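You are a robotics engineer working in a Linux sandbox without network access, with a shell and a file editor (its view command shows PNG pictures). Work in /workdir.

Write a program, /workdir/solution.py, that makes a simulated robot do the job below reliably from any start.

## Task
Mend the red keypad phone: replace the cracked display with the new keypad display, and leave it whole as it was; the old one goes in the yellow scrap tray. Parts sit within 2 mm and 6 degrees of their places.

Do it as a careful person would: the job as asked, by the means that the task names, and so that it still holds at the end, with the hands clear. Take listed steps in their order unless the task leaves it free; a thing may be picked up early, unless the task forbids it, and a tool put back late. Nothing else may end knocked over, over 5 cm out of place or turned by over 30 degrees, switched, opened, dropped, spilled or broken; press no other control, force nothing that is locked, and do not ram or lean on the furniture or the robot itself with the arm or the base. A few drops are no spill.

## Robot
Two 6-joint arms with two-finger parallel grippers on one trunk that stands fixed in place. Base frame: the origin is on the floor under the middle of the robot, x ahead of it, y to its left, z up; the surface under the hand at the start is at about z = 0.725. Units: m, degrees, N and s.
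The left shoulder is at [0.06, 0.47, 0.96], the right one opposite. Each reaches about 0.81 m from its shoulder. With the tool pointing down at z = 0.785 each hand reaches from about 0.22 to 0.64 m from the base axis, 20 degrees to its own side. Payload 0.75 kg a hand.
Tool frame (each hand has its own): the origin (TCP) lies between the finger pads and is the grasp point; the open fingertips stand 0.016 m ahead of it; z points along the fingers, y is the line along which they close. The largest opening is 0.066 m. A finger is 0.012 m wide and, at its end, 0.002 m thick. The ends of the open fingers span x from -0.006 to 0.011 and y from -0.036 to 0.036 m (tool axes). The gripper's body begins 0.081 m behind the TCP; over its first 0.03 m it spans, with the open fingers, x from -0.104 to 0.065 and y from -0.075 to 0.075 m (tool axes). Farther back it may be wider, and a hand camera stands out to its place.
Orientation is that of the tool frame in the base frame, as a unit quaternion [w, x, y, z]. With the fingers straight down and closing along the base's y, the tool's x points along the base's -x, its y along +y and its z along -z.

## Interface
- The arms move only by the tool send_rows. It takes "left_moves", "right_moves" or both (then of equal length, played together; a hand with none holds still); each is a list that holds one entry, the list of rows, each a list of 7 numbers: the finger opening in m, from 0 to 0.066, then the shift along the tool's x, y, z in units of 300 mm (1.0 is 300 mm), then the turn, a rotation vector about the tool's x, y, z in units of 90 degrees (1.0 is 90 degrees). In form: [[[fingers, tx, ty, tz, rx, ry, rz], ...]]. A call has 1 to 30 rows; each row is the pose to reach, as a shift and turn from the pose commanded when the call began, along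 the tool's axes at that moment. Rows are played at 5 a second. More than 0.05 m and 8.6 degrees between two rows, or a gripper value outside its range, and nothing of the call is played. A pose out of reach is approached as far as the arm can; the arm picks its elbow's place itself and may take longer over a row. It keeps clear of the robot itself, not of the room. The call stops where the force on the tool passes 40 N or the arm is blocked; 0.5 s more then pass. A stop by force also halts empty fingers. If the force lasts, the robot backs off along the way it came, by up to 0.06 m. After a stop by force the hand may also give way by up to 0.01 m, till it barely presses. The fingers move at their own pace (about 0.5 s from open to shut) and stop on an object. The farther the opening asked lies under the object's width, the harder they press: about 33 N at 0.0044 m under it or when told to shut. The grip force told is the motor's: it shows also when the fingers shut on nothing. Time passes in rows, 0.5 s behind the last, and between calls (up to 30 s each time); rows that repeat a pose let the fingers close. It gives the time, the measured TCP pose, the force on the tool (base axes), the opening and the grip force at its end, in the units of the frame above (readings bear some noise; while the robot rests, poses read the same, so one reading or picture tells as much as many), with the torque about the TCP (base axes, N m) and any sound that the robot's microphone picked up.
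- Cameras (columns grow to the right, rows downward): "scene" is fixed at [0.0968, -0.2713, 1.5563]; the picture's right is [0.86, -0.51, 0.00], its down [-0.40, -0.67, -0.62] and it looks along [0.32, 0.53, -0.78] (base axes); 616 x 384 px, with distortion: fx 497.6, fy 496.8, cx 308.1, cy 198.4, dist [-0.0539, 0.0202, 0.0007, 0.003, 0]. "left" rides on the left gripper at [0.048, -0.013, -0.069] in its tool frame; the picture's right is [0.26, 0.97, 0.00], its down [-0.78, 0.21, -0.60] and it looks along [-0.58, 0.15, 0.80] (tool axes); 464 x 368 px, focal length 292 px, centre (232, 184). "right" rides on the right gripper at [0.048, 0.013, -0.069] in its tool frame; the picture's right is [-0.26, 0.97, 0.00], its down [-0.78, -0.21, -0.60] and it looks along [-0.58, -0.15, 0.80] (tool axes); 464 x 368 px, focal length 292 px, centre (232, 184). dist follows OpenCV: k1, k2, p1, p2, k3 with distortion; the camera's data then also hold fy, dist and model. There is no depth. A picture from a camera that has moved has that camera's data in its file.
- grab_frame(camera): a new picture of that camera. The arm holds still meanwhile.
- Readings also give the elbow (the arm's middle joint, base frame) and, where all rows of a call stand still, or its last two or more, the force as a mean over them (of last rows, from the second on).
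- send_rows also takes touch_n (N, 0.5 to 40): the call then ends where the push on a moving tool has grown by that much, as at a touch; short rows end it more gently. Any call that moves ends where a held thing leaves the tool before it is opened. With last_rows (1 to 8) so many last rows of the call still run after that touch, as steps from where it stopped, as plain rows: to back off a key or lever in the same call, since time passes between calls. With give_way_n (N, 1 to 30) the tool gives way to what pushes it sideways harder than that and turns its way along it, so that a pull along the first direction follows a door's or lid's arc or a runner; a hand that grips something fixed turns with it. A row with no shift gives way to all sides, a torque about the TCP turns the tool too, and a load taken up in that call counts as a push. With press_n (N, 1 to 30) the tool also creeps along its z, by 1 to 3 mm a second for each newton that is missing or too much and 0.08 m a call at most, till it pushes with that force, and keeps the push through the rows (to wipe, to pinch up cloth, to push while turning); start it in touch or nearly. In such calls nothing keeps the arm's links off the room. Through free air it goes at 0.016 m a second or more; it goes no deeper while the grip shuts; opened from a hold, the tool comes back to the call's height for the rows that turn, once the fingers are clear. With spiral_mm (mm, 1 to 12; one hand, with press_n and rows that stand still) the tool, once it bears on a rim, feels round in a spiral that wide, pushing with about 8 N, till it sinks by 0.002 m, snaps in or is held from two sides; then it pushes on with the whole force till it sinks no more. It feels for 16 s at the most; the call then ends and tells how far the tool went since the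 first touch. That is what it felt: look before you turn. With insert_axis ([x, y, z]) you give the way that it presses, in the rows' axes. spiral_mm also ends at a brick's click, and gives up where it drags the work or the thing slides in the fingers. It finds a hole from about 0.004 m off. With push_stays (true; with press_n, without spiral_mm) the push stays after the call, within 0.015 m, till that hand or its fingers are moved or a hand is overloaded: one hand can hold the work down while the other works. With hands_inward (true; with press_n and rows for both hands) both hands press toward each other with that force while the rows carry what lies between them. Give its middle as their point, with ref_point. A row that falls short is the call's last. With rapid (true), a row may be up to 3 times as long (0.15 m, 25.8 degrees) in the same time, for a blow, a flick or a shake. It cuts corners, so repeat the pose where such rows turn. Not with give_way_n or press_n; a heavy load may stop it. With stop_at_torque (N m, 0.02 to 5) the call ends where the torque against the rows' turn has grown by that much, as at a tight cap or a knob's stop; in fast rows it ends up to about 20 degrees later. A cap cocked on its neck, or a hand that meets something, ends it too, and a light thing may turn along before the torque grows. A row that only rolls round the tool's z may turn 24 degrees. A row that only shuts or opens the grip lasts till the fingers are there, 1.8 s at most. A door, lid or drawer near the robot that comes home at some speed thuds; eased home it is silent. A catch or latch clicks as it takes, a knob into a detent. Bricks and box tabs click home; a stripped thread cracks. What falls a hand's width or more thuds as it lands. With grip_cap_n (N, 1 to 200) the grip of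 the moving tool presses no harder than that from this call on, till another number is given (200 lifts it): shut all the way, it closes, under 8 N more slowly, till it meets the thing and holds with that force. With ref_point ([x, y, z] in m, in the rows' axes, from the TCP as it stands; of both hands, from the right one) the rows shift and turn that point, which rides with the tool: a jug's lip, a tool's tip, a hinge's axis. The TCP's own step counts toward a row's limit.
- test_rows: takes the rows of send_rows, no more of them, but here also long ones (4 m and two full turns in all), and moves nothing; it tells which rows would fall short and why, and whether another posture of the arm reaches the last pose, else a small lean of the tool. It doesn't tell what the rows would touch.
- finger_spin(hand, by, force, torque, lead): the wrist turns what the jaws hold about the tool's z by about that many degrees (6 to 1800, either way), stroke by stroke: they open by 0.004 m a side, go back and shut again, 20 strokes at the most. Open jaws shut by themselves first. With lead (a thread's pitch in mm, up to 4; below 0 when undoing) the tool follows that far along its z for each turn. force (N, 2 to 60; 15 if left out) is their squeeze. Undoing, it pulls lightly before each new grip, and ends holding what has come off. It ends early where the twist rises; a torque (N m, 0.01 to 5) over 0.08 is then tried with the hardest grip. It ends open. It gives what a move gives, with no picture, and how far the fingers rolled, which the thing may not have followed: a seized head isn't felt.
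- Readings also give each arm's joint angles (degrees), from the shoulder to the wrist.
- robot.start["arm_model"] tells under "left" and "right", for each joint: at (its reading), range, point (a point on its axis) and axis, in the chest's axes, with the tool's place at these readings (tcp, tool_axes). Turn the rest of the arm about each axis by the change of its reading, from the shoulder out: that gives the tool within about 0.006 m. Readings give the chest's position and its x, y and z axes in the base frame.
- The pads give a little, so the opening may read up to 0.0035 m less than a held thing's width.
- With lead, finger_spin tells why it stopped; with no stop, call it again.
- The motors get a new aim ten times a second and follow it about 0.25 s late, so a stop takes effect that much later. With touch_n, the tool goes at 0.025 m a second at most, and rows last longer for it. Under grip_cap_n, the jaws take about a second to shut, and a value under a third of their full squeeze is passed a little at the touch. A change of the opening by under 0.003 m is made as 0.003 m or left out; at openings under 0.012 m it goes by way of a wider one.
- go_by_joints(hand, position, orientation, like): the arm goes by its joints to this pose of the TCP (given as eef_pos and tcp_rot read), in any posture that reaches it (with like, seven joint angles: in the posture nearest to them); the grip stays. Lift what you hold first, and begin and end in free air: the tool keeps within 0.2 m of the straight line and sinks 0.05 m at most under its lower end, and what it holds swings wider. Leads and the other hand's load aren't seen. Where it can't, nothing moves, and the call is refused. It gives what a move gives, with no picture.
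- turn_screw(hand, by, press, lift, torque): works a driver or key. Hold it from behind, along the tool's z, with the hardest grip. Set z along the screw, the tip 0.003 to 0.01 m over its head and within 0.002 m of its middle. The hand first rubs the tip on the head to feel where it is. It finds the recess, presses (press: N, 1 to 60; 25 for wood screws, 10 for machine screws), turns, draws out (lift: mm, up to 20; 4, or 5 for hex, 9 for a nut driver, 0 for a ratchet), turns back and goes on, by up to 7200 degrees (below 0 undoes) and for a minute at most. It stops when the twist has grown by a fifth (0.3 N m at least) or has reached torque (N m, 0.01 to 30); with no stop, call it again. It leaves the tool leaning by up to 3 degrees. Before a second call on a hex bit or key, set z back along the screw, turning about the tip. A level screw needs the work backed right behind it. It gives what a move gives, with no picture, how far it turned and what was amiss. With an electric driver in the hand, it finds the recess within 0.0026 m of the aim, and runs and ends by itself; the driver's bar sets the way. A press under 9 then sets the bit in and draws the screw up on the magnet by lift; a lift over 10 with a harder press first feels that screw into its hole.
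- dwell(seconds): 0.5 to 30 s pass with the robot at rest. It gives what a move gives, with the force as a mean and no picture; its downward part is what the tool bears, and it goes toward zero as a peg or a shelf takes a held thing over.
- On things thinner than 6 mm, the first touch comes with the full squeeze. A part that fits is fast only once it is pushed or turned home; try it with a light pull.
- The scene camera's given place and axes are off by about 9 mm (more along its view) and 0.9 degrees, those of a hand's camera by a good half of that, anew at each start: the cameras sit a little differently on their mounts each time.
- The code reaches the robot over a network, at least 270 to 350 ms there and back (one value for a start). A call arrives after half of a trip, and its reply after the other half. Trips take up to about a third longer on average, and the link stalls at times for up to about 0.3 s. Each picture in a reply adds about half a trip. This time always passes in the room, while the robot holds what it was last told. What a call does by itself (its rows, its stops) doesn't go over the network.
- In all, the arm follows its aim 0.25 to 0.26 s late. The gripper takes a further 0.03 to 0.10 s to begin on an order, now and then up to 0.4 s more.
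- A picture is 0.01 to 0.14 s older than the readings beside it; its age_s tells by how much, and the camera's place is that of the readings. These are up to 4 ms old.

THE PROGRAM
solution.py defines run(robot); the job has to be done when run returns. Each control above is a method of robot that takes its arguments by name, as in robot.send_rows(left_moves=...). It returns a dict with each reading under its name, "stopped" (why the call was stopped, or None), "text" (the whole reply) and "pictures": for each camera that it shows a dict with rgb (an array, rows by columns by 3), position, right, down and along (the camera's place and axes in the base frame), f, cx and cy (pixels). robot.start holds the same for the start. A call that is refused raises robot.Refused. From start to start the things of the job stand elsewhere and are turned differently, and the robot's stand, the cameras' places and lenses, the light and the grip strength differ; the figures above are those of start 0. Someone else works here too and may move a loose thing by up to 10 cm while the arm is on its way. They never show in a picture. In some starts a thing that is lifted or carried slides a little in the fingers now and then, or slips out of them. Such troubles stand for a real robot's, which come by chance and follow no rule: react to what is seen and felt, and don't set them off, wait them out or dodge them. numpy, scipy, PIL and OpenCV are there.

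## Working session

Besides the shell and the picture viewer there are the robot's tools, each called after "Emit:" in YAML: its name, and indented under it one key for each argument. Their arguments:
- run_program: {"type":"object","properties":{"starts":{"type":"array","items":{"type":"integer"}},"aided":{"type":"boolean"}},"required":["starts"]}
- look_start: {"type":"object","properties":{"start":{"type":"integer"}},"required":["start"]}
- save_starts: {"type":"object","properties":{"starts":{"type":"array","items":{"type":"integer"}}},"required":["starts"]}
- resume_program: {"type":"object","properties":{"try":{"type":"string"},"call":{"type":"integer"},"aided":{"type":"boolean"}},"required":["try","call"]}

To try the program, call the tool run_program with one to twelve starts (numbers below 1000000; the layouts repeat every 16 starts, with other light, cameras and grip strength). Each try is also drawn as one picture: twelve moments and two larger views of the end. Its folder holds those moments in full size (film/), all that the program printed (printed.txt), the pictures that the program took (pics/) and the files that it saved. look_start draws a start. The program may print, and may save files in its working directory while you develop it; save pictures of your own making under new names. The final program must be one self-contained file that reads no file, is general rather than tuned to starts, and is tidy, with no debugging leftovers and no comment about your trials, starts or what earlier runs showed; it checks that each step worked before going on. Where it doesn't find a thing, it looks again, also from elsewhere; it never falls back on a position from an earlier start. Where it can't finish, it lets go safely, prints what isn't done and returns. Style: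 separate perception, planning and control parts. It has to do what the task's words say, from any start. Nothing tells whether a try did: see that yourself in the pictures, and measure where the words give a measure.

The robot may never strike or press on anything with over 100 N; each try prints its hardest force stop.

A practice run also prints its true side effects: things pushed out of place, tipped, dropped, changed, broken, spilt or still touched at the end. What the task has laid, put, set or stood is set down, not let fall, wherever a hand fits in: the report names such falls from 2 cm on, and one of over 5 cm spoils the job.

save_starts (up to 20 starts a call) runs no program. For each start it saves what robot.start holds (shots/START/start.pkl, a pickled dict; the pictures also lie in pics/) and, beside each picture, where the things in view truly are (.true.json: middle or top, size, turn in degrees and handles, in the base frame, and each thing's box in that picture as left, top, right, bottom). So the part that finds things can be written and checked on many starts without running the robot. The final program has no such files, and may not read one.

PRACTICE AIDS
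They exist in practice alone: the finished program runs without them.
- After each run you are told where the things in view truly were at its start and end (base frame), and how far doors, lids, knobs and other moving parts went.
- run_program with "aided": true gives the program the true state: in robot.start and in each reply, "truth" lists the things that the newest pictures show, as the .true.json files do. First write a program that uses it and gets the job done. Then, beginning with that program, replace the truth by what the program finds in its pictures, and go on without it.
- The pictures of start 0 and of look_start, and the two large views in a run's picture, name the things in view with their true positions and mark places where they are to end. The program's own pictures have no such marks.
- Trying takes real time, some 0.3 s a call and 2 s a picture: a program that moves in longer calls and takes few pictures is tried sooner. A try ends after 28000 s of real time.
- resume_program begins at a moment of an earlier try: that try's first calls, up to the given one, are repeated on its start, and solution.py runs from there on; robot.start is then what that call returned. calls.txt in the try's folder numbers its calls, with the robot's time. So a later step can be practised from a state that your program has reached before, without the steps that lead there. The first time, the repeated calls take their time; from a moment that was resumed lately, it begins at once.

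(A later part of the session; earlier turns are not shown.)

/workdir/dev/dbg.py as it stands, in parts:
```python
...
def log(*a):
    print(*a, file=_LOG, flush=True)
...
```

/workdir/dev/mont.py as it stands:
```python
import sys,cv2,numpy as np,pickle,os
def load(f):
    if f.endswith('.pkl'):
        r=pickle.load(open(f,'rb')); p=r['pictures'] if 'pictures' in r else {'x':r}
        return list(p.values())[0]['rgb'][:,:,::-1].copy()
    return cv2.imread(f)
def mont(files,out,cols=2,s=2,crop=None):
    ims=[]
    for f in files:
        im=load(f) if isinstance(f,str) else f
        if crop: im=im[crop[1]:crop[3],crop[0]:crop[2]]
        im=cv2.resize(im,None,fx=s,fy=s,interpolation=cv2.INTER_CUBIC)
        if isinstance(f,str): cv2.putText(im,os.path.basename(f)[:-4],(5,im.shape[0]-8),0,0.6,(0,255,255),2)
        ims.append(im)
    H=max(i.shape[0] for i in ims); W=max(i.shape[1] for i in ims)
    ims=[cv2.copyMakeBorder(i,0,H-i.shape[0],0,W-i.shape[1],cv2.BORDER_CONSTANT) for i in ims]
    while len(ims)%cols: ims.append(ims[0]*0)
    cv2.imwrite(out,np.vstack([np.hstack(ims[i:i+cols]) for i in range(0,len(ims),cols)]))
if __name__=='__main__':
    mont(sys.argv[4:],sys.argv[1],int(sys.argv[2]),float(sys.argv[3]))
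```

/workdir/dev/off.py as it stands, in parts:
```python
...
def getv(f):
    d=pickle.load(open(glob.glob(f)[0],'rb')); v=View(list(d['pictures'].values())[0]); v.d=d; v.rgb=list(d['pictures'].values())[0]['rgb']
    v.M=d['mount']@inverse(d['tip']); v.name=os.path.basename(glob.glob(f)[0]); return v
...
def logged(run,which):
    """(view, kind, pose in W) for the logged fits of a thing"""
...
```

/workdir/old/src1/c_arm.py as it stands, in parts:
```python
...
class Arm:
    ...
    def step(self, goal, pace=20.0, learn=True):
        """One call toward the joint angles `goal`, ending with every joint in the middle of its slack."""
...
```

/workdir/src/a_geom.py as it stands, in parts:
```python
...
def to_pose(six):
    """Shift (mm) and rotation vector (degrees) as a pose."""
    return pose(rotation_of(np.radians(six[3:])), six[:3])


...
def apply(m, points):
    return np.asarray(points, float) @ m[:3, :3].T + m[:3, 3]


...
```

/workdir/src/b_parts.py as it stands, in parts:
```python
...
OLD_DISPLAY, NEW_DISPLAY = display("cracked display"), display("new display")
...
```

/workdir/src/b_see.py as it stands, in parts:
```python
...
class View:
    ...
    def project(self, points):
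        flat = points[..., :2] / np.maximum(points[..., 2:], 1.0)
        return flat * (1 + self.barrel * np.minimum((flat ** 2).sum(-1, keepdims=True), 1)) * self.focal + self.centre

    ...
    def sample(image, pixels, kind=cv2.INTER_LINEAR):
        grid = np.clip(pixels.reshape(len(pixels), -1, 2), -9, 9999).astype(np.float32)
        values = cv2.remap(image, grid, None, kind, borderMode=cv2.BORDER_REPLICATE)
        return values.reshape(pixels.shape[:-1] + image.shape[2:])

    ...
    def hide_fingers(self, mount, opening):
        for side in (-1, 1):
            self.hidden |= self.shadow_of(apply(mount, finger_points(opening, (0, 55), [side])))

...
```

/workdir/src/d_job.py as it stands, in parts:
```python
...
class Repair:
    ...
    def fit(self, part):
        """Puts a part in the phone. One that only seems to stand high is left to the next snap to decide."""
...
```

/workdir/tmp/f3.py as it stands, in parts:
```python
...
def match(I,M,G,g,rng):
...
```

Emit:
run_program:
  starts: [0,1,4,6,8,9,10,13]
  aided: true

```text
start 0: the program ran to its end; ended at 693 s after 484 calls; force stops 0; side effects: none; picture: runs/068_start0/film.png
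truly, at the start (base frame, m): new keypad display middle [0.367, 0.075, 0.738], turned -90.0 degrees; grey keypad middle [0.342, 0.17, 0.763], turned -90.0 degrees; keypad phone body middle [0.37, 0.17, 0.753], turned -90.0 degrees; steel display bezel middle [0.391, 0.17, 0.76], turned -90.0 degrees; red front cover middle [0.37, 0.17, 0.76], turned -90.0 degrees; cracked display middle [0.391, 0.17, 0.758], turned -90.0 degrees; scrap top [0.37, -0.01, 0.733], turned -90.0 degrees; yellow scrap tray middle [0.37, -0.01, 0.74], turned -90.0 degrees; phone vice middle [0.37, 0.17, 0.742], turned -90.0 degrees; green repair mat middle [0.37, 0.17, 0.73], turned -90.0 degrees; spare battery middle [0.55, 0.265, 0.727], turned -84.0 degrees; red screwdriver middle [0.57, 0.013, 0.732], turned -86.0 degrees; charger switch middle [0.525, -0.15, 0.747], turned to -12.0 degrees (shut -12.0, open 12.0); battery charger middle [0.57, -0.12, 0.737], turned -90.0 degrees; spare battery middle [0.574, 0.095, 0.727], turned -88.0 degrees; spare battery middle [0.562, 0.18, 0.727], turned -93.0 degrees
truly, at the end (base frame, m): new keypad display middle [0.392, 0.169, 0.758], turned -91.0 degrees; grey keypad middle [0.344, 0.169, 0.763], turned -91.0 degrees; keypad phone body middle [0.371, 0.169, 0.753], turned -90.0 degrees; steel display bezel middle [0.393, 0.169, 0.76], turned -91.0 degrees; red front cover middle [0.371, 0.169, 0.76], turned -91.0 degrees; cracked display middle [0.371, -0.009, 0.735], turned -138.0 degrees; scrap top [0.37, -0.01, 0.733], turned -90.0 degrees; phone vice middle [0.371, 0.169, 0.742], turned -90.0 degrees; green repair mat middle [0.371, 0.17, 0.73], turned -90.0 degrees; heat knob middle [0.563, -0.457, 0.761], turned to 0.0 degrees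 (shut 0.0, open 120.0); spare battery middle [0.55, 0.265, 0.727], turned -84.0 degrees; charger switch middle [0.525, -0.15, 0.747], turned to -12.0 degrees (shut -12.0, open 12.0); spare battery middle [0.562, 0.18, 0.727], turned -93.0 degrees; battery charger middle [0.57, -0.12, 0.737], turned -90.0 degrees; stand rest middle [0.653, 0.592, 0.764], turned to 0.0 degrees (shut -15.0, open 30.0); yellow cleaning sponge middle [0.665, 0.215, 0.733]
truly, parts that move: charger switch turns from -12 (shut) to 12 (open) degrees: -12 at the start, -12 to -12 on the way, -12 at the end; stand rest turns from -15 (shut) to 30 (open) degrees: 0 at the start, 0 to 0 on the way, 0 at the end; heat knob turns from 0 (shut) to 120 (open) degrees: 0 at the start, 0 to 0 on the way, 0 at the end
trouble: emulated drop
trouble: the fingers do not get round the bezel

start 1: the program ran to its end; ended at 688 s after 429 calls; force stops 0; side effects: none; picture: runs/068_start1/film.png
truly, at the start (base frame, m): new keypad display middle [0.467, -0.025, 0.738], turned -90.0 degrees; grey keypad middle [0.443, 0.07, 0.763], turned -90.0 degrees; keypad phone body middle [0.47, 0.07, 0.753], turned -90.0 degrees; steel display bezel middle [0.492, 0.07, 0.76], turned -90.0 degrees; red front cover middle [0.47, 0.07, 0.76], turned -90.0 degrees; cracked display middle [0.492, 0.07, 0.758], turned -90.0 degrees; scrap top [0.47, -0.11, 0.733], turned -90.0 degrees; yellow scrap tray middle [0.47, -0.11, 0.74], turned -90.0 degrees; phone vice middle [0.47, 0.07, 0.742], turned -90.0 degrees; green repair mat middle [0.47, 0.07, 0.73], turned -90.0 degrees; charger switch middle [0.625, -0.25, 0.747], turned to -12.0 degrees (shut -12.0, open 12.0); battery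 charger middle [0.67, -0.22, 0.737], turned -90.0 degrees; red screwdriver middle [0.67, -0.087, 0.732], turned -86.0 degrees; spare battery middle [0.65, 0.165, 0.727], turned -84.0 degrees; spare battery middle [0.662, 0.08, 0.727], turned -93.0 degrees; spare battery middle [0.674, -0.005, 0.727], turned -88.0 degrees
truly, at the end (base frame, m): new keypad display middle [0.491, 0.07, 0.758], turned -90.0 degrees; grey keypad middle [0.442, 0.07, 0.763], turned -90.0 degrees; keypad phone body middle [0.47, 0.07, 0.753], turned -90.0 degrees; steel display bezel middle [0.491, 0.07, 0.76], turned -90.0 degrees; red front cover middle [0.47, 0.07, 0.76], turned -90.0 degrees; cracked display middle [0.444, -0.097, 0.735], turned -112.0 degrees; scrap top [0.47, -0.11, 0.733], turned -90.0 degrees; yellow scrap tray middle [0.47, -0.11, 0.74], turned -90.0 degrees; charger switch middle [0.625, -0.25, 0.747], turned to -12.0 degrees (shut -12.0, open 12.0); phone vice middle [0.47, 0.07, 0.742], turned -90.0 degrees; green repair mat middle [0.47, 0.07, 0.73], turned -90.0 degrees; small seal ring middle [0.671, 0.47, 0.727], turned -90.0 degrees; heat knob middle [0.663, -0.557, 0.761], turned to 0.0 degrees (shut 0.0, open 120.0); battery charger middle [0.67, -0.22, 0.737], turned -90.0 degrees
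truly, parts that move: charger switch turns from -12 (shut) to 12 (open) degrees: -12 at the start, -12 to -12 on the way, -12 at the end; stand rest turns from -15 (shut) to 30 (open) degrees: 0 at the start, 0 to 0 on the way, 0 at the end; heat knob turns from 0 (shut) to 120 (open) degrees: 0 at the start, 0 to 0 on the way, 0 at the end
trouble: emulated drop
trouble: emulated drop
trouble: emulated drop

start 4: the program ran to its end; ended at 1820 s after 576 calls; force stops 0; side effects: none; picture: runs/068_start4/film.png
truly, at the start (base frame, m): new keypad display middle [0.317, -0.075, 0.738], turned -90.0 degrees; grey keypad middle [0.292, 0.02, 0.763], turned -90.0 degrees; keypad phone body middle [0.32, 0.02, 0.753], turned -90.0 degrees; steel display bezel middle [0.341, 0.02, 0.76], turned -90.0 degrees; red front cover middle [0.32, 0.02, 0.76], turned -90.0 degrees; cracked display middle [0.341, 0.02, 0.758], turned -90.0 degrees; scrap top [0.332, -0.166, 0.733], turned -81.0 degrees; charger switch middle [0.475, -0.3, 0.747], turned to -12.0 degrees (shut -12.0, open 12.0); phone vice middle [0.32, 0.02, 0.742], turned -90.0 degrees; yellow scrap tray middle [0.332, -0.166, 0.74], turned -81.0 degrees; battery charger middle [0.52, -0.27, 0.737], turned -90.0 degrees; green repair mat middle [0.32, 0.02, 0.73], turned -90.0 degrees; red screwdriver middle [0.52, -0.137, 0.732], turned -86.0 degrees; spare battery middle [0.5, 0.115, 0.727], turned -84.0 degrees; spare battery middle [0.512, 0.03, 0.727], turned -93.0 degrees; spare battery middle [0.524, -0.055, 0.727], turned -88.0 degrees
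truly, at the end (base frame, m): new keypad display middle [0.318, -0.075, 0.738], turned -90.0 degrees; white key board middle [0.333, 0.093, 0.734], turned -90.0 degrees; grey keypad middle [0.332, 0.093, 0.738], turned -90.0 degrees; keypad phone body middle [0.32, 0.02, 0.753], turned -90.0 degrees; steel display bezel middle [0.316, 0.227, 0.731], turned -90.0 degrees; red front cover middle [0.34, 0.161, 0.733], turned -90.0 degrees; cracked display middle [0.337, -0.027, 0.741], turned 74.0 degrees; scrap top [0.332, -0.166, 0.733], turned -81.0 degrees; charger switch middle [0.475, -0.3, 0.747], turned to -12.0 degrees (shut -12.0, open 12.0); battery charger middle [0.52, -0.27, 0.737], turned -90.0 degrees; yellow scrap tray middle [0.332, -0.166, 0.74], turned -81.0 degrees; heat knob middle [0.513, -0.607, 0.761], turned to 0.0 degrees (shut 0.0, open 120.0); red screwdriver middle [0.52, -0.137, 0.732], turned -86.0 degrees; battery charger cord middle [0.679, -0.262, 0.734]; phone vice middle [0.32, 0.02, 0.742], turned -90.0 degrees; green repair mat middle [0.32, 0.02, 0.73], turned -90.0 degrees
truly, parts that move: charger switch turns from -12 (shut) to 12 (open) degrees: -12 at the start, -12 to -12 on the way, -12 at the end; heat knob turns from 0 (shut) to 120 (open) degrees: 0 at the start, 0 to 0 on the way, 0 at the end
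trouble: emulated drop
trouble: emulated drop
trouble: the cracked display is not where it was expected
trouble: no hand can lay the cracked display aside
trouble: the cracked display is not where it was expected
trouble: the cracked display is not where it was expected
trouble: the cracked display is not to be found
trouble: the cracked display is not where it was expected
trouble: the cracked display is not where it was expected
trouble: the cracked display is not where it was expected
trouble: the cracked display is not where it was expected
trouble: the cracked display is not where it was expected
trouble: the cracked display is not where it was expected
trouble: the cracked display is not where it was expected
trouble: the cracked display is not where it was expected
trouble: the cracked display is not where it was expected
trouble: the cracked display is not where it was expected
trouble: the cracked display is not where it was expected
trouble: the cracked display is not to be found
trouble: the cracked display is not where it was expected
trouble: the cracked display is not to be found
trouble: the cracked display is not where it was expected
trouble: the cracked display is not to be found
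not done: lay the cracked display in the scrap tray
not done: fit the new display
not done: fit the bezel
not done: fit the keypad with the key board
not done: fit the cover

start 6: the program ran to its end; ended at 756 s after 540 calls; force stops 0; side effects: none; picture: runs/068_start6/film.png
truly, at the start (base frame, m): new keypad display middle [0.417, -0.025, 0.738], turned -90.0 degrees; grey keypad middle [0.392, 0.07, 0.763], turned -90.0 degrees; keypad phone body middle [0.42, 0.07, 0.753], turned -90.0 degrees; steel display bezel middle [0.441, 0.07, 0.76], turned -90.0 degrees; red front cover middle [0.42, 0.07, 0.76], turned -90.0 degrees; cracked display middle [0.441, 0.07, 0.758], turned -90.0 degrees; scrap top [0.325, -0.052, 0.733], turned 5.0 degrees; phone vice middle [0.42, 0.07, 0.742], turned -90.0 degrees; green repair mat middle [0.42, 0.07, 0.73], turned -90.0 degrees; yellow scrap tray middle [0.325, -0.052, 0.74], turned 5.0 degrees; spare battery middle [0.6, 0.165, 0.727], turned -84.0 degrees; spare battery middle [0.612, 0.08, 0.727], turned -93.0 degrees; spare battery middle [0.624, -0.005, 0.727], turned -88.0 degrees; charger switch middle [0.575, -0.25, 0.747], turned to -12.0 degrees (shut -12.0, open 12.0); red screwdriver middle [0.62, -0.087, 0.732], turned -86.0 degrees; yellow cleaning sponge middle [0.715, 0.115, 0.733]
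truly, at the end (base frame, m): new keypad display middle [0.442, 0.07, 0.758], turned -90.0 degrees; grey keypad middle [0.393, 0.07, 0.763], turned -90.0 degrees; keypad phone body middle [0.42, 0.07, 0.753], turned -90.0 degrees; steel display bezel middle [0.442, 0.07, 0.76], turned -90.0 degrees; red front cover middle [0.42, 0.07, 0.76], turned -90.0 degrees; cracked display middle [0.327, -0.051, 0.735], turned -175.0 degrees; scrap top [0.325, -0.052, 0.733], turned 5.0 degrees; charger switch middle [0.575, -0.25, 0.747], turned to -12.0 degrees (shut -12.0, open 12.0); heat knob middle [0.613, -0.557, 0.761], turned to 0.0 degrees (shut 0.0, open 120.0); phone vice middle [0.42, 0.07, 0.742], turned -90.0 degrees; green repair mat middle [0.42, 0.07, 0.73], turned -90.0 degrees; battery charger middle [0.62, -0.22, 0.737], turned -90.0 degrees; yellow scrap tray middle [0.325, -0.052, 0.74], turned 5.0 degrees; spare battery middle [0.6, 0.165, 0.727], turned -84.0 degrees; stand rest middle [0.703, 0.492, 0.764], turned to 0.0 degrees (shut -15.0, open 30.0)
truly, parts that move: charger switch turns from -12 (shut) to 12 (open) degrees: -12 at the start, -12 to -12 on the way, -12 at the end; stand rest turns from -15 (shut) to 30 (open) degrees: 0 at the start, 0 to 0 on the way, 0 at the end; heat knob turns from 0 (shut) to 120 (open) degrees: 0 at the start, 0 to 0 on the way, 0 at the end
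trouble: emulated drop
trouble: emulated drop

start 8: the program ran to its end; ended at 641 s after 191 calls; force stops 0; side effects: none; picture: runs/068_start8/film.png
truly, at the start (base frame, m): new keypad display middle [0.367, -0.125, 0.738], turned -90.0 degrees; grey keypad middle [0.342, -0.03, 0.763], turned -90.0 degrees; keypad phone body middle [0.37, -0.03, 0.753], turned -90.0 degrees; steel display bezel middle [0.391, -0.03, 0.76], turned -90.0 degrees; red front cover middle [0.37, -0.03, 0.76], turned -90.0 degrees; cracked display middle [0.391, -0.03, 0.758], turned -90.0 degrees; scrap top [0.37, -0.21, 0.733], turned -90.0 degrees; yellow scrap tray middle [0.37, -0.21, 0.74], turned -90.0 degrees; charger switch middle [0.525, -0.35, 0.747], turned to -12.0 degrees (shut -12.0, open 12.0); red screwdriver middle [0.57, -0.187, 0.732], turned -86.0 degrees; battery charger middle [0.57, -0.32, 0.737], turned -90.0 degrees; phone vice middle [0.37, -0.03, 0.742], turned -90.0 degrees; green repair mat middle [0.37, -0.03, 0.73], turned -90.0 degrees; spare battery middle [0.574, -0.105, 0.727], turned -88.0 degrees; spare battery middle [0.55, 0.065, 0.727], turned -84.0 degrees; spare battery middle [0.562, -0.02, 0.727], turned -93.0 degrees
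truly, at the end (base frame, m): new keypad display middle [0.367, -0.125, 0.738], turned -90.0 degrees; white key board middle [0.342, -0.029, 0.759], turned -90.0 degrees; grey keypad middle [0.342, -0.029, 0.763], turned -90.0 degrees; keypad phone body middle [0.369, -0.029, 0.753], turned -90.0 degrees; steel display bezel middle [0.391, -0.029, 0.76], turned -90.0 degrees; red front cover middle [0.366, 0.01, 0.749], turned -90.0 degrees; cracked display middle [0.391, -0.029, 0.758], turned -90.0 degrees; scrap top [0.37, -0.21, 0.733], turned -90.0 degrees; yellow scrap tray middle [0.37, -0.21, 0.74], turned -90.0 degrees; charger switch middle [0.525, -0.35, 0.747], turned to -12.0 degrees (shut -12.0, open 12.0); battery charger middle [0.57, -0.32, 0.737], turned -90.0 degrees; stand rest middle [0.653, 0.392, 0.764], turned to 0.0 degrees (shut -15.0, open 30.0); phone stand middle [0.672, 0.38, 0.74], turned -152.0 degrees; phone vice middle [0.369, -0.029, 0.742], turned -90.0 degrees; heat knob middle [0.563, -0.657, 0.761], turned to 0.0 degrees (shut 0.0, open 120.0); green repair mat middle [0.37, -0.03, 0.73], turned -90.0 degrees
truly, parts that move: charger switch turns from -12 (shut) to 12 (open) degrees: -12 at the start, -12 to -12 on the way, -12 at the end; stand rest turns from -15 (shut) to 30 (open) degrees: 0 at the start, 0 to 0 on the way, 0 at the end; heat knob turns from 0 (shut) to 120 (open) degrees: 0 at the start, 0 to 0 on the way, 0 at the end
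trouble: emulated drop
trouble: the vice is not where it was
trouble: the vice is not where it was
trouble: the vice is not where it was
trouble: the vice is not where it was
trouble: the vice is not where it was
trouble: the vice is not where it was
trouble: the vice is not where it was
trouble: the vice is not where it was
trouble: the vice is not where it was
trouble: the vice is not where it was
trouble: the vice is not where it was
trouble: the vice is not where it was
trouble: the vice is not where it was
trouble: the vice is not where it was
trouble: the vice is not where it was
trouble: the vice is not where it was
trouble: the vice is not where it was
trouble: the vice is not where it was
trouble: the vice is not where it was
trouble: the vice is not where it was
trouble: the vice is not where it was
trouble: the vice is not where it was
not done: take off the cover
not done: take off the keypad with the key board
not done: take off the bezel
not done: lay the cracked display in the scrap tray
not done: fit the new display
not done: fit the bezel
not done: fit the keypad with the key board
not done: fit the cover

start 9: the program ran to its end; ended at 1000 s after 359 calls; force stops 0; side effects: none; picture: runs/068_start9/film.png
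truly, at the start (base frame, m): new keypad display middle [0.467, -0.125, 0.738], turned -90.0 degrees; grey keypad middle [0.442, -0.03, 0.763], turned -90.0 degrees; keypad phone body middle [0.47, -0.03, 0.753], turned -90.0 degrees; steel display bezel middle [0.491, -0.03, 0.76], turned -90.0 degrees; red front cover middle [0.47, -0.03, 0.76], turned -90.0 degrees; cracked display middle [0.491, -0.03, 0.758], turned -90.0 degrees; scrap top [0.47, -0.21, 0.733], turned -90.0 degrees; yellow scrap tray middle [0.47, -0.21, 0.74], turned -90.0 degrees; phone vice middle [0.47, -0.03, 0.742], turned -90.0 degrees; green repair mat middle [0.47, -0.03, 0.73], turned -90.0 degrees; charger switch middle [0.625, -0.35, 0.747], turned to -12.0 degrees (shut -12.0, open 12.0); red screwdriver middle [0.67, -0.187, 0.732], turned -86.0 degrees; battery charger middle [0.67, -0.32, 0.737], turned -90.0 degrees; spare battery middle [0.674, -0.105, 0.727], turned -88.0 degrees; spare battery middle [0.662, -0.02, 0.727], turned -93.0 degrees; spare battery middle [0.65, 0.065, 0.727], turned -84.0 degrees
truly, at the end (base frame, m): new keypad display middle [0.467, -0.125, 0.738], turned -88.0 degrees; white key board middle [0.421, -0.104, 0.732], turned -90.0 degrees; grey keypad middle [0.419, -0.104, 0.738], turned -90.0 degrees; keypad phone body middle [0.468, -0.028, 0.753], turned -90.0 degrees; steel display bezel middle [0.526, -0.106, 0.731], turned -90.0 degrees; red front cover middle [0.471, 0.114, 0.733], turned -89.0 degrees; cracked display middle [0.478, -0.086, 0.739], turned -117.0 degrees; scrap top [0.47, -0.21, 0.733], turned -90.0 degrees; yellow scrap tray middle [0.47, -0.21, 0.74], turned -90.0 degrees; charger switch middle [0.625, -0.35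, 0.747], turned to -12.0 degrees (shut -12.0, open 12.0); battery charger middle [0.67, -0.32, 0.737], turned -90.0 degrees; phone vice middle [0.468, -0.028, 0.742], turned -90.0 degrees; red screwdriver middle [0.67, -0.187, 0.732], turned -86.0 degrees
truly, parts that move: charger switch turns from -12 (shut) to 12 (open) degrees: -12 at the start, -12 to -12 on the way, -12 at the end
trouble: emulated drop
trouble: emulated drop
trouble: emulated drop
trouble: no hand can lay the cracked display aside
trouble: no hand can lay the cracked display aside
trouble: no hand can lay the cracked display aside
trouble: no hand can lay the cracked display aside
trouble: no hand can lay the cracked display aside
trouble: no hand can lay the cracked display aside
trouble: no hand can lay the cracked display aside
trouble: no hand can lay the cracked display aside
trouble: no hand can lay the cracked display aside
trouble: no hand can lay the cracked display aside
trouble: no hand can lay the cracked display aside
trouble: no hand can lay the cracked display aside
trouble: no hand can lay the cracked display aside
trouble: no hand can lay the cracked display aside
trouble: no hand can lay the cracked display aside
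trouble: no hand can lay the cracked display aside
trouble: no hand can lay the cracked display aside
trouble: no hand can lay the cracked display aside
trouble: no hand can lay the cracked display aside
trouble: no hand can lay the cracked display aside
not done: lay the cracked display in the scrap tray
not done: fit the new display
not done: fit the bezel
not done: fit the keypad with the key board
not done: fit the cover

start 10: the program ran to its end; ended at 779 s after 186 calls; force stops 0; side effects: none; picture: runs/068_start10/film.png
truly, at the start (base frame, m): new keypad display middle [0.518, 0.025, 0.738], turned -90.0 degrees; grey keypad middle [0.493, 0.12, 0.763], turned -90.0 degrees; keypad phone body middle [0.52, 0.12, 0.753], turned -90.0 degrees; steel display bezel middle [0.542, 0.12, 0.76], turned -90.0 degrees; red front cover middle [0.52, 0.12, 0.76], turned -90.0 degrees; cracked display middle [0.542, 0.12, 0.758], turned -90.0 degrees; scrap top [0.52, -0.06, 0.733], turned -90.0 degrees; yellow scrap tray middle [0.52, -0.06, 0.74], turned -90.0 degrees; phone vice middle [0.52, 0.12, 0.742], turned -90.0 degrees; green repair mat middle [0.52, 0.12, 0.73], turned -90.0 degrees; spare battery middle [0.7, 0.215, 0.727], turned -84.0 degrees
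truly, at the end (base frame, m): new keypad display middle [0.518, 0.025, 0.738], turned -90.0 degrees; white key board middle [0.493, 0.12, 0.759], turned -90.0 degrees; grey keypad middle [0.493, 0.12, 0.763], turned -90.0 degrees; keypad phone body middle [0.52, 0.12, 0.753], turned -90.0 degrees; steel display bezel middle [0.542, 0.12, 0.76], turned -90.0 degrees; red front cover middle [0.515, 0.199, 0.739], turned 96.0 degrees; cracked display middle [0.542, 0.12, 0.758], turned -90.0 degrees; scrap top [0.52, -0.06, 0.733], turned -90.0 degrees; phone vice middle [0.52, 0.12, 0.742], turned -90.0 degrees; green repair mat middle [0.52, 0.12, 0.73], turned -90.0 degrees; yellow scrap tray middle [0.52, -0.06, 0.74], turned -90.0 degrees; charger switch middle [0.675, -0.2, 0.747], turned to -12.0 degrees (shut -12.0, open 12.0)
truly, parts that move: charger switch turns from -12 (shut) to 12 (open) degrees: -12 at the start, -12 to -12 on the way, -12 at the end
trouble: emulated drop
trouble: the cover is not where it was expected
trouble: the cover is not where it was expected
trouble: the cover is not where it was expected
trouble: the cover is not where it was expected
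trouble: the cover is not where it was expected
trouble: the cover is not where it was expected
trouble: the cover is not where it was expected
trouble: the cover is not where it was expected
trouble: the cover is not where it was expected
trouble: the cover is not where it was expected
trouble: the cover is not where it was expected
trouble: the cover is not where it was expected
trouble: the cover is not where it was expected
trouble: the cover is not where it was expected
trouble: the cover is not where it was expected
trouble: the cover is not where it was expected
trouble: the cover is not where it was expected
trouble: the cover is not where it was expected
trouble: the cover is not where it was expected
trouble: the cover is not where it was expected
trouble: the cover is not where it was expected
trouble: the cover is not where it was expected
not done: take off the cover
not done: take off the keypad with the key board
not done: take off the bezel
not done: lay the cracked display in the scrap tray
not done: fit the new display
not done: fit the bezel
not done: fit the keypad with the key board
not done: fit the cover

start 13: the program ran to its end; ended at 1019 s after 571 calls; force stops 0; side effects: none; picture: runs/068_start13/film.png
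truly, at the start (base frame, m): new keypad display middle [0.417, -0.125, 0.738], turned -90.0 degrees; grey keypad middle [0.392, -0.03, 0.763], turned -90.0 degrees; keypad phone body middle [0.42, -0.03, 0.753], turned -90.0 degrees; red front cover middle [0.42, -0.03, 0.76], turned -90.0 degrees; cracked display middle [0.441, -0.03, 0.758], turned -90.0 degrees; scrap top [0.331, -0.156, 0.733], turned -179.0 degrees; phone vice middle [0.42, -0.03, 0.742], turned -90.0 degrees; green repair mat middle [0.42, -0.03, 0.73], turned -90.0 degrees; charger switch middle [0.575, -0.35, 0.747], turned to -12.0 degrees (shut -12.0, open 12.0); battery charger middle [0.62, -0.32, 0.737], turned -90.0 degrees; yellow scrap tray middle [0.331, -0.156, 0.74], turned -179.0 degrees; red screwdriver middle [0.62, -0.187, 0.732], turned -86.0 degrees; spare battery middle [0.6, 0.065, 0.727], turned -84.0 degrees; spare battery middle [0.612, -0.02, 0.727], turned -93.0 degrees; spare battery middle [0.624, -0.105, 0.727], turned -88.0 degrees; battery charger cord middle [0.779, -0.312, 0.734]
truly, at the end (base frame, m): new keypad display middle [0.441, -0.03, 0.758], turned -90.0 degrees; grey keypad middle [0.392, -0.03, 0.763], turned -90.0 degrees; keypad phone body middle [0.42, -0.03, 0.753], turned -90.0 degrees; steel display bezel middle [0.441, -0.03, 0.76], turned -91.0 degrees; red front cover middle [0.42, -0.03, 0.76], turned -90.0 degrees; cracked display middle [0.33, -0.155, 0.735], turned -95.0 degrees; scrap top [0.331, -0.156, 0.733], turned -179.0 degrees; charger switch middle [0.575, -0.35, 0.747], turned to -12.0 degrees (shut -12.0, open 12.0); yellow scrap tray middle [0.331, -0.156, 0.74], turned -179.0 degrees; battery charger middle [0.62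, -0.32, 0.737], turned -90.0 degrees; stand rest middle [0.703, 0.392, 0.764], turned to 0.0 degrees (shut -15.0, open 30.0); cleaning brush middle [0.68, 0.475, 0.735], turned -136.0 degrees; phone vice middle [0.42, -0.03, 0.742], turned -90.0 degrees; green repair mat middle [0.42, -0.03, 0.73], turned -90.0 degrees
truly, parts that move: charger switch turns from -12 (shut) to 12 (open) degrees: -12 at the start, -12 to -12 on the way, -12 at the end; stand rest turns from -15 (shut) to 30 (open) degrees: 0 at the start, 0 to 0 on the way, 0 at the end
trouble: emulated drop
trouble: the cracked display is not where it was expected
trouble: the cracked display is not where it was expected
trouble: no hand can lay the cracked display aside
trouble: the cracked display is not where it was expected
trouble: emulated drop
trouble: the cracked display is not where it was expected
trouble: emulated drop
```

```bash
cd /workdir; for s in 4 8 9 10 13; do echo "=== $s"; grep -E -A14 "^DROP" runs/068_start$s/log.txt | grep -v -E "^ +(rise|settle|travel|down) |truth " | cut -c1-170 | head -34; done
```

```text
=== 4
DROP bezel at [14.34 83.35 45.51]
TROUBLE emulated drop
STEP 5 take_off bezel call 99 t 136.6
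USE left
--
DROP cracked display at [ 21.06 -72.59  48.18]
TROUBLE emulated drop
STEP 7 scrap cracked display call 161 t 234.0
USE right
=== 8
DROP cover at [ 2.87 32.6  51.31]
TROUBLE emulated drop
STEP 3 take_off cover call 37 t 53.7
USE left
   bench [-1.19  0.39  0.46 -0.12  0.19  0.2 ] 0.95 264 [68, 68, 251, 251, 251]
=== 9
DROP keypad with the key board at [-38.64 -28.01  47.81]
TROUBLE emulated drop
STEP 4 take_off keypad with the key board call 79 t 113.4
USE right
--
DROP bezel at [23.58 -2.85 47.97]
TROUBLE emulated drop
STEP 6 take_off bezel call 138 t 202.9
USE right
   bench [-0.33  0.91 -0.04 -0.03 -0.11  0.07] 1.00 264 [85, 85, 264, 264, 264]
--
DROP cracked display at [ 18.03 -60.46  48.26]
TROUBLE emulated drop
STEP 8 scrap cracked display call 194 t 279.6
USE right
   bench [-0.35  0.41 -0.05  0.03 -0.01  0.09] 0.96 265 [55, 55, 244, 254, 254]
=== 10
DROP cover at [-0.07 25.31 49.11]
TROUBLE emulated drop
STEP 3 take_off cover call 26 t 39.3
USE left
   bench [ 0.08  0.18 -0.07  0.15 -0.19 -0.05] 1.00 260 [88, 88, 260, 260, 260]
=== 13
DROP cracked display at [-10.31 -36.19  49.04]
TROUBLE emulated drop
STEP 6 scrap cracked display call 151 t 217.3
USE right
--
DROP cracked display at [ -4.87 -90.51  51.71]
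TROUBLE emulated drop
STEP 11 scrap cracked display call 254 t 480.7
USE right
        JUMP [  55.27   38.     65.26  -14.84   66.48 -119.3 ]
--
DROP new display at [ 17.57 -18.75  49.26]
TROUBLE emulated drop
STEP 14 fit new display call 347 t 668.9
USE right
```

```bash
cd /workdir && for s in 4 8; do echo "=== $s"; tac runs/068_start$s/log.txt | sed '/^DROP/q' | tac | grep -v -E "^ +(rise|settle|travel|down) " | grep -v -E "truth (phone|grey|white|scrap|yellow|keypad|new)" | cut -c1-170 | head -44; done
```

```text
=== 4
DROP cracked display at [ 21.06 -72.59  48.18]
TROUBLE emulated drop
      truth steel display bezel [0.316, 0.227, 0.731] -90.0 0
      truth red front cover [0.34, 0.161, 0.733] -90.0 0
      truth cracked display [0.337, -0.027, 0.741] 74.0 155
STEP 7 scrap cracked display call 161 t 234.0
USE right
   bench [ 0.06 -0.55  0.07 -0.21 -0.15  0.05] 0.89 212 [48, 48, 188, 188, 188]
   spot v039 cracked display edges False 2 None
   spot v039 cracked display plain_edges False 3 None
   spot v039 cracked display edges True 19 None
   spot v039 cracked display plain_edges True 21 None
   TRUE cracked display [ 17. -47.  12.] yaw 164.0 tilt 155
   spot v040 cracked display edges False 1 None
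   spot v040 cracked display plain_edges False 1 None
   spot v040 cracked display edges True 8 None
   spot v040 cracked display plain_edges True 12 None
   TRUE cracked display [ 17. -47.  12.] yaw 164.0 tilt 155
   spot v041 cracked display edges False 0 None
   spot v041 cracked display plain_edges False 0 None
   spot v041 cracked display edges True 8 None
   spot v041 cracked display plain_edges True 12 None
   TRUE cracked display [ 17. -47.  12.] yaw 164.0 tilt 155
   spot v042 cracked display edges False 0 None
   spot v042 cracked display plain_edges False 0 None
   spot v042 cracked display edges True 36 (array([  10.,   71.,  -10.,   -1.,  -49., -171.]), '0.77 0.77')
   spot v042 cracked display plain_edges True 37 (array([  10.,   71.,  -10.,   -1.,  -49., -171.]), '0.77 0.77')
   TRUE cracked display [ 17. -47.  12.] yaw 164.0 tilt 155
USE left
        JUMP [  68.48   30.7    78.62  -21.71   62.51 -104.26]
   bench [ 0.64 -0.32  0.24 -0.15 -0.08  0.03] 0.90 249 [47, 47, 224, 224, 224]
PLAN parking cracked display left pinch 5 lean 36 z 6.6 op 61 [ 60. -72.   0.] cost 169.4 spare [125, 101] clear [38, 82] swing [146, -30]
      RIVAL 0.43 0.43 -> 0.61 0.61 [  0.08   0.25   2.4  -15.46  -4.27   0.17]
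    v044 cracked at [ 13.07  69.75  -1.66   6.4   23.67 176.44] 0.61 114
PLAN parking cracked display left pinch 5 lean 18 z 2.0 op 61 [ 60. -72.   0.] cost 80.5 spare [119, 55] clear [42, 81] swing [142, -30]
    v045 cracked NOT SEEN
TROUBLE the cracked display is not where it was expected
      truth steel display bezel [0.316, 0.227, 0.731] -90.0 0
      truth red front cover [0.34, 0.161, 0.733] -90.0 0
      truth cracked display [0.337, -0.027, 0.741] 74.0 155
STEP 8 scrap cracked display call 181 t 299.1
USE left
   bench [-0.27 -0.03  0.1   0.1  -0.17 -0.02] 0.91 248 [44, 45, 224, 224, 224]
   spot v047 cracked display edges False 0 None
=== 8
DROP cover at [ 2.87 32.6  51.31]
TROUBLE emulated drop
      truth steel display bezel [0.391, -0.029, 0.76] -90.0 0
      truth red front cover [0.366, 0.01, 0.749] -90.0 44
      truth cracked display [0.391, -0.029, 0.758] -90.0 0
STEP 3 take_off cover call 37 t 53.7
USE left
   bench [-1.19  0.39  0.46 -0.12  0.19  0.2 ] 0.95 264 [68, 68, 251, 251, 251]
   spot v012 cover edges False 0 None
   spot v012 cover plain_edges False 0 None
   spot v012 cover edges True 69 (array([  4.,  36.,  18., -44.,   0.,  -0.]), '0.90 0.90')
   TRUE red front cover [-4. 40. 20.] yaw 0.0 tilt 44
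PLAN parking cover left pinch 5 lean 12 z 1.3 op 21 [  0. 143.   0.] cost 19.6 spare [150, 107] clear [71, 63] swing [151, 145]
    vice 0.92 198 / 0.53 26 dpred [ 5.18 -1.29 -1.38]
TROUBLE the vice is not where it was
      truth steel display bezel [0.391, -0.029, 0.76] -90.0 0
      truth red front cover [0.366, 0.01, 0.749] -90.0 44
      truth cracked display [0.391, -0.029, 0.758] -90.0 0
STEP 4 take_off cover call 45 t 76.8
USE left
   bench [ 0.4   0.12 -0.06  0.11 -0.15 -0.04] 0.94 251 [69, 69, 236, 236, 236]
   spot v015 cover edges False 0 None
   spot v015 cover plain_edges False 0 None
   spot v015 cover edges True 70 (array([  2.,  34.,  17., -44.,   1.,   0.]), '0.88 0.88')
   TRUE red front cover [-4. 40. 20.] yaw 0.0 tilt 44
PLAN parking cover left pinch 5 lean 12 z 1.3 op 21 [  0. 143.   0.] cost 20.4 spare [147, 108] clear [69, 62] swing [152, 146]
    v016 cover at [ -7.96  34.26  14.9  -43.73   3.99  -0.09] 0.92 198 / 0.80 35 dpred [7.74 2.86 2.62]
    vice 0.98 206 / 0.53 19 dpred [ 5.21 -0.95 -2.22]
TROUBLE the vice is not where it was
      truth steel display bezel [0.391, -0.029, 0.76] -90.0 0
      truth red front cover [0.366, 0.01, 0.749] -90.0 44
      truth cracked display [0.391, -0.029, 0.758] -90.0 0
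STEP 5 take_off cover call 53 t 101.7
USE left
   bench [-0.36 -0.3  -0.02  0.05  0.1  -0.1 ] 0.94 253 [68, 68, 238, 238, 238]
   spot v019 cover edges False 0 None
   spot v019 cover plain_edges False 0 None
   spot v019 cover edges True 37 (array([ -1.,  38.,  17., -44.,   0.,   0.]), '0.87 0.87')
   TRUE red front cover [-4. 40. 20.] yaw 0.0 tilt 44
PLAN parking cover left pinch 5 lean 12 z 1.3 op 21 [  0. 143.   0.] cost 19.7 spare [154, 107] clear [65, 62] swing [152, 146]
    vice 0.95 218 / 0.50 27 dpred [ 5.73 -1.02 -1.63]
TROUBLE the vice is not where it was
      truth steel display bezel [0.391, -0.029, 0.76] -90.0 0
      truth red front cover [0.366, 0.01, 0.749] -90.0 44
```

```bash
cd /workdir && for s in 9 10; do echo "=== $s"; tac runs/068_start$s/log.txt | sed '/^DROP/q' | tac | grep -v -E "^ +(rise|settle|travel|down) " | grep -v -E "truth (phone|grey|white|scrap|yellow|keypad|new)" | cut -c1-170 | head -26; done
```

```text
=== 9
DROP cracked display at [ 18.03 -60.46  48.26]
TROUBLE emulated drop
      truth steel display bezel [0.526, -0.106, 0.731] -90.0 0
      truth red front cover [0.471, 0.114, 0.733] -89.0 0
      truth cracked display [0.478, -0.086, 0.739] -117.0 16
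STEP 8 scrap cracked display call 194 t 279.6
USE right
   bench [-0.35  0.41 -0.05  0.03 -0.01  0.09] 0.96 265 [55, 55, 244, 254, 254]
   spot v044 cracked display edges False 2 None
   spot v044 cracked display plain_edges False 3 None
   spot v044 cracked display edges True 63 None
   spot v044 cracked display plain_edges True 75 (array([ 13., -58.,   8.,  23.,   7., -25.]), '0.72 0.72')
   TRUE cracked display [  8. -56.  10.] yaw -27.0 tilt 16
TROUBLE no hand can lay the cracked display aside
      truth steel display bezel [0.526, -0.106, 0.731] -90.0 0
      truth red front cover [0.471, 0.114, 0.733] -89.0 0
      truth cracked display [0.478, -0.086, 0.739] -117.0 16
STEP 9 scrap cracked display call 200 t 289.0
USE right
   bench [-0.16  0.28  0.09 -0.09 -0.09 -0.  ] 0.96 254 [54, 54, 242, 242, 244]
   spot v046 cracked display edges False 3 (array([ -45.,  -75.,   10.,    0.,   -0., -180.]), '0.71 0.71')
   spot v046 cracked display plain_edges False 5 (array([ -45.,  -75.,   10.,    0.,   -0., -180.]), '0.71 0.71')
   spot v046 cracked display edges True 61 (array([ -46.,  -75.,   10.,   20.,   -1., -179.]), '0.89 0.89')
   TRUE cracked display [  8. -56.  10.] yaw -27.0 tilt 16
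USE left
        JUMP [  57.24   44.67   56.09  -20.74   58.77 -127.54]
=== 10
DROP cover at [-0.07 25.31 49.11]
TROUBLE emulated drop
      truth steel display bezel [0.542, 0.12, 0.76] -90.0 0
      truth red front cover [0.515, 0.199, 0.739] 96.0 168
      truth cracked display [0.542, 0.12, 0.758] -90.0 0
STEP 3 take_off cover call 26 t 39.3
USE left
   bench [ 0.08  0.18 -0.07  0.15 -0.19 -0.05] 1.00 260 [88, 88, 260, 260, 260]
   spot v010 cover edges False 4 (array([-4., 79.,  5.,  1., -0.,  5.]), '0.76 0.76')
   spot v010 cover plain_edges False 4 (array([-4., 79.,  5.,  1., -0.,  5.]), '0.76 0.76')
   spot v010 cover edges True 52 (array([ -4.,  78.,   5., -13.,  -3.,   5.]), '0.86 0.86')
   TRUE red front cover [-5. 79. 10.] yaw 186.0 tilt 168
PLAN parking cover left pinch 0 lean 12 z 1.3 op 58 [  0. 143.   0.] cost 12.1 spare [148, 143] clear [172, 185] swing [37, 23]
      RIVAL 0.47 0.43 -> 0.63 0.57 [-0.01  0.55  1.84  8.69  0.1  -0.01]
    v011 cover at [-5.65 78.72 -0.12 -3.21 -1.2   5.39] 0.63 175
PLAN parking cover left pinch 0 lean 9 z 3.3 op 59 [-10. 143.   0.] cost 2.6 spare [116, 142] clear [176, 179] swing [35, 23]
    v012 cover NOT SEEN
TROUBLE the cover is not where it was expected
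      truth steel display bezel [0.542, 0.12, 0.76] -90.0 0
      truth red front cover [0.515, 0.199, 0.739] 96.0 168
      truth cracked display [0.542, 0.12, 0.758] -90.0 0
STEP 4 take_off cover call 36 t 61.1
USE left
   bench [ 0.15 -0.05 -0.02 -0.26  0.03 -0.1 ] 1.00 272 [85, 85, 272, 272, 272]
   spot v014 cover edges False 2 (array([-7., 80.,  2., -2., -1.,  5.]), '0.75 0.75')
   spot v014 cover plain_edges False 2 (array([-7., 80.,  2., -2., -1.,  5.]), '0.75 0.75')
```

```bash
cd /workdir && python3 dev/mont.py tmp/m.png 3 0.6 runs/068_start4/v039.jpg runs/068_start4/v038.jpg runs/068_start8/v013.jpg runs/068_start9/v044.jpg runs/068_start10/v010.jpg runs/068_start10/v012.jpg
```

```text
(no output)
```

View /workdir/tmp/m.png

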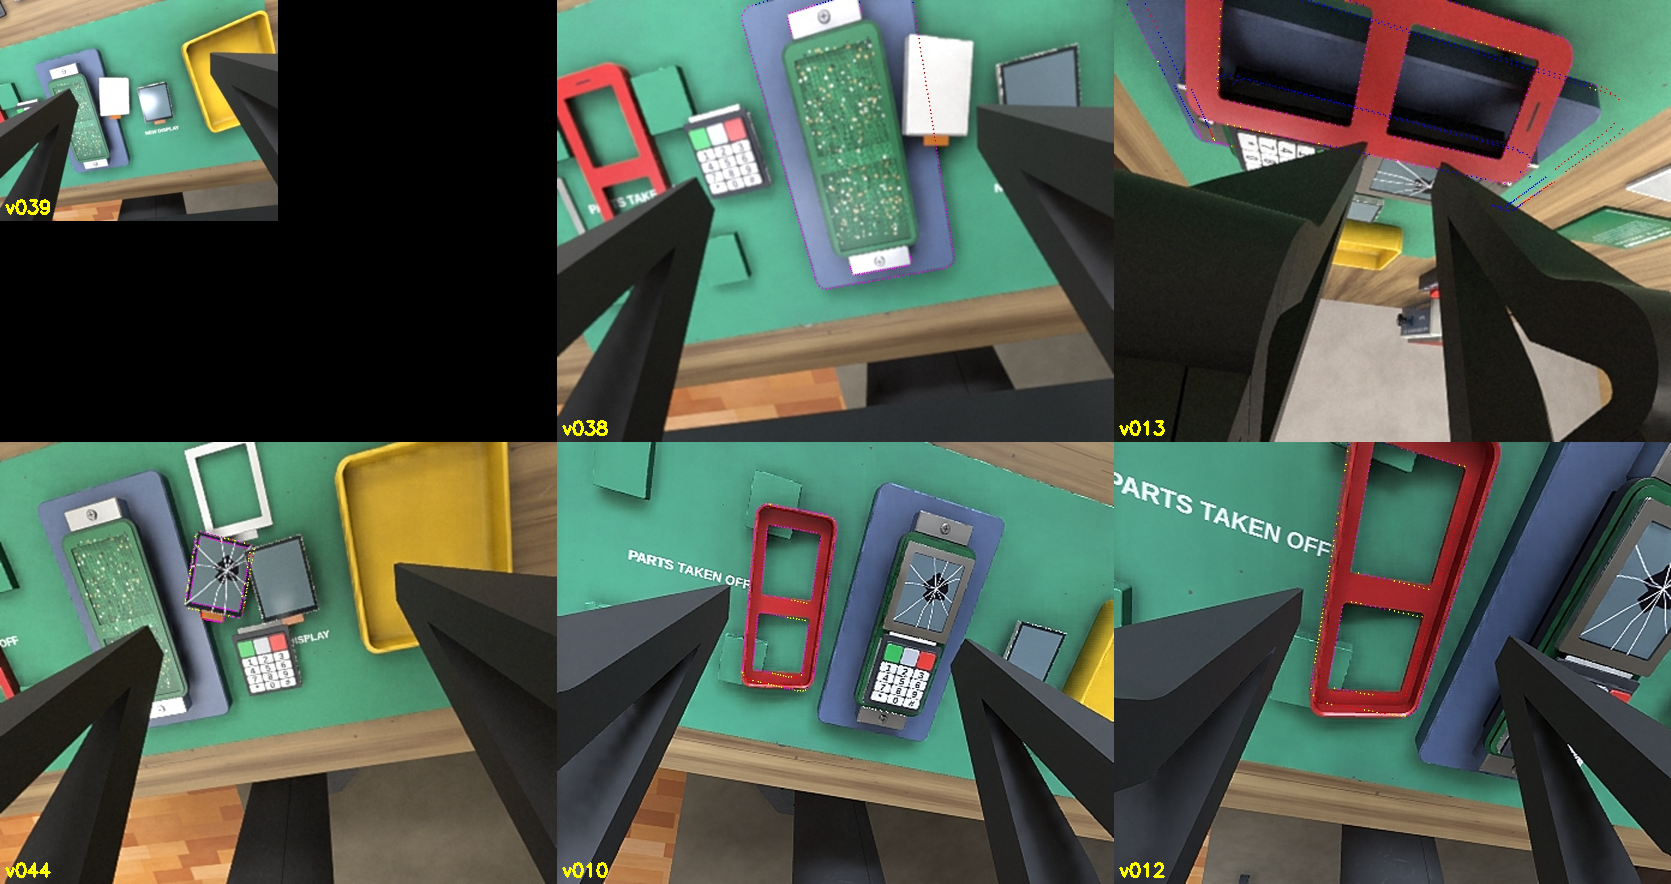

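```bash
cd /workdir && for d in runs/05[5-9]* runs/06[0-3]*; do grep -H -n -B3 -E "left the tool" $d/log.txt | grep -v TROUBLE | grep -E "left the tool" | cut -c1-110 | while read l; do n=$(echo $l | cut -d: -f2); echo "$d $(head -$n $d/log.txt | grep ^STEP | tail -1 | cut -c1-40) | $(head -$((n-1)) $d/log.txt | tail -1 | cut -c1-40) | $(echo $l | cut -d: -f3 | cut -c1-50)"; done; done; ls -d runs/05[5-9]* runs/06[0-3]* | wc -l;  grep -H TROUBLE runs/05[5-9]*/log.txt runs/06[0-3]*/log.txt | grep -v "left the tool" | cut -c1-120 | uniq -c
```

```text
runs/056_start6 STEP 5 take_off bezel call 95 t 128.1 | STEP 5 take_off bezel call 95 t 128.1 |  TEXT ['stopped in row 1 (left hand)
runs/058_start22 STEP 8 take_off bezel call 162 t 221.6 |         before [-0.91  0.76  2.03 -0.97  |  TEXT ['stopped in row 3 (left hand)
runs/063_start16 STEP 5 scrap cracked display call 97 t 1 |         rise [ 0.29  0.42  1.33  0.12  0 |  TEXT ['stopped in row 5 (left hand)
runs/063_start19 STEP 7 fit bezel call 168 t 240.1 |         grasp [ 0.14 -0.01  0.46  0.21 - |  TEXT ['stopped in row 6 (left hand)
runs/063_start30 STEP 7 fit bezel call 182 t 271.6 |         rise [-0.41 -0.45 -0.03 -0.06  0 |  TEXT ['stopped in row 7 (left hand)
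runs/063_start38 STEP 5 scrap cracked display call 94 t 1 |         before [ 0.55  0.4   2.85  0.36  |  TEXT ['stopped in row 3 (left hand)
runs/063_start38 STEP 8 fit bezel call 219 t 305.2 |         rise [ 0.83 -0.99 -0.66 -0.06 -0 |  TEXT ['stopped in row 6 (left hand)
35
      1 runs/056_start1/log.txt:TROUBLE the cracked display cannot be laid in the tray from this grip
      1 runs/056_start1/log.txt:TROUBLE the cracked display is not where it was set down
      1 runs/056_start6/log.txt:TROUBLE the fingers do not hold the bezel
      6 runs/057_start8/log.txt:TROUBLE the vice is not where it was
      1 runs/058_start22/log.txt:TROUBLE the fingers do not hold the bezel
      4 runs/058_start22/log.txt:TROUBLE the bezel does not come off
      1 runs/058_start29/log.txt:TROUBLE the cover is not where it was expected
      5 runs/063_start16/log.txt:TROUBLE the cracked display is not where it was expected
      1 runs/063_start30/log.txt:TROUBLE the bezel is not where it was expected
      4 runs/063_start30/log.txt:TROUBLE the fingers do not get round the bezel
```

```bash
cd /workdir && cat > tmp/slides.py <<'E'
import glob,re,numpy as np,collections
N=collections.Counter()
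for d in sorted(glob.glob('runs/05[6-8]*')+glob.glob('runs/063*')+glob.glob('runs/068*')):
    g=[];step=''
    for l in open(d+'/log.txt'):
        if l.startswith('STEP'): step=l[:34]; g=[]
        if l.strip().startswith('before'): g=[]
        m=re.match(r'\s+grasp \[(.*?)\]',l)
        if m:
            g.append(np.array(m.group(1).split(),float))
            if len(g)==2: N[step.split()[3]]+=1
            if 2<=len(g)<=4:
                e=g[-1]-g[-2]
                if np.abs(e[:3]).max()>0.9 or np.abs(e[3:]).max()>2.5: print(d,step,len(g),e.round(1))
print(N)
E
python3 tmp/slides.py
```

```text
runs/056_start1 STEP 4 take_off bezel call 91 t 12 2 [ 0.  -0.   1.1  1.4  3.6 -0.2]
runs/057_start15 STEP 5 scrap cracked display call  2 [ 0.2  0.   0.3  0.1  2.8 -0.2]
runs/063_start30 STEP 4 take_off bezel call 78 t 11 2 [-0.1  0.1 -1.5 -0.2  3.  -0. ]
runs/063_start30 STEP 5 scrap cracked display call  2 [ 0.3  0.1  0.4 -0.1  4.2 -0.1]
runs/068_start6 STEP 3 take_off keypad with the ke 2 [ 0.  -0.   1.5 -1.3 -2.3  0.2]
Counter({'keypad': 71, 'cover': 66, 'bezel': 66, 'new': 32, 'cracked': 31})
```

```bash
cd /workdir && cat runs/05[678]*/log.txt runs/063*/log.txt runs/068_start{0,1,6,13}/log.txt | grep -oE "/ [01]\.[0-9]+ [0-9]+ dpred" | awk '{print $2,$3,int($3/$2)}' > tmp/v.txt; python3 -c "
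import numpy as np
a=np.loadtxt('/workdir/tmp/v.txt'); print(len(a),np.percentile(a,[0,0.5,1,5,50],axis=0))"
cat > tmp/t3.py <<'E'
exec(open('/workdir/dev/off.py').read())
def chroma(view,where):
    spots = np.stack(np.meshgrid(np.arange(-15.5, 16.0), np.arange(-11.5, 12.0), [4.9]), -1)[:, :, 0]
    pixels=view.project(apply(where, spots))
    c = view.sample(view.image, pixels)
    clear = view.sample(view.hidden,pixels,cv2.INTER_NEAREST)==0
    k=np.abs(c[...,0]-c[...,1])/(c[...,0]+c[...,1]+40)
    return np.percentile(k[clear],[90,95]) if clear.sum()>100 else (np.nan,np.nan)
R=[]
for run in sorted(glob.glob('runs/05[678]*')+glob.glob('runs/063*')):
    for which in ('new','cracked'):
        for v,kind,W in list(logged(run,which))[::3]:
            R.append(chroma(v,v.M@W))
print(np.nanpercentile(np.array(R),[0,50,99,100],axis=0))
for f,six in (('runs/068_start9/v046.pkl',(-46,-75,10,0,0,180)),('runs/068_start4/v042.pkl',(10,71,-10,-1,-49,-171)),('runs/068_start9/v044.pkl',(13,-58,8,23,7,-25))):
    v=getv(f); v.hide_fingers(v.d['mount'],v.d['opening']); m=v.fit(NEW_DISPLAY.edges,v.M@to_pose(np.array(six,float)),(3,)*6); print(f,m.share,chroma(v,m.pose))
E
python3 tmp/t3.py
```

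```text
1390 [[  0.23    19.      19.    ]
 [  0.8     21.945   21.945 ]
 [  0.8889  22.      22.    ]
 [  0.9645  46.9     49.    ]
 [  1.     158.     160.5   ]]
[[0.04 0.04]
 [0.07 0.07]
 [0.09 0.1 ]
 [0.1  0.1 ]]
runs/068_start9/v046.pkl 0.7165775401069518 [0.3  0.36]
runs/068_start4/v042.pkl 0.7914438502673797 [0.22 0.26]
runs/068_start9/v044.pkl 0.7005347593582888 [0.07 0.07]
```

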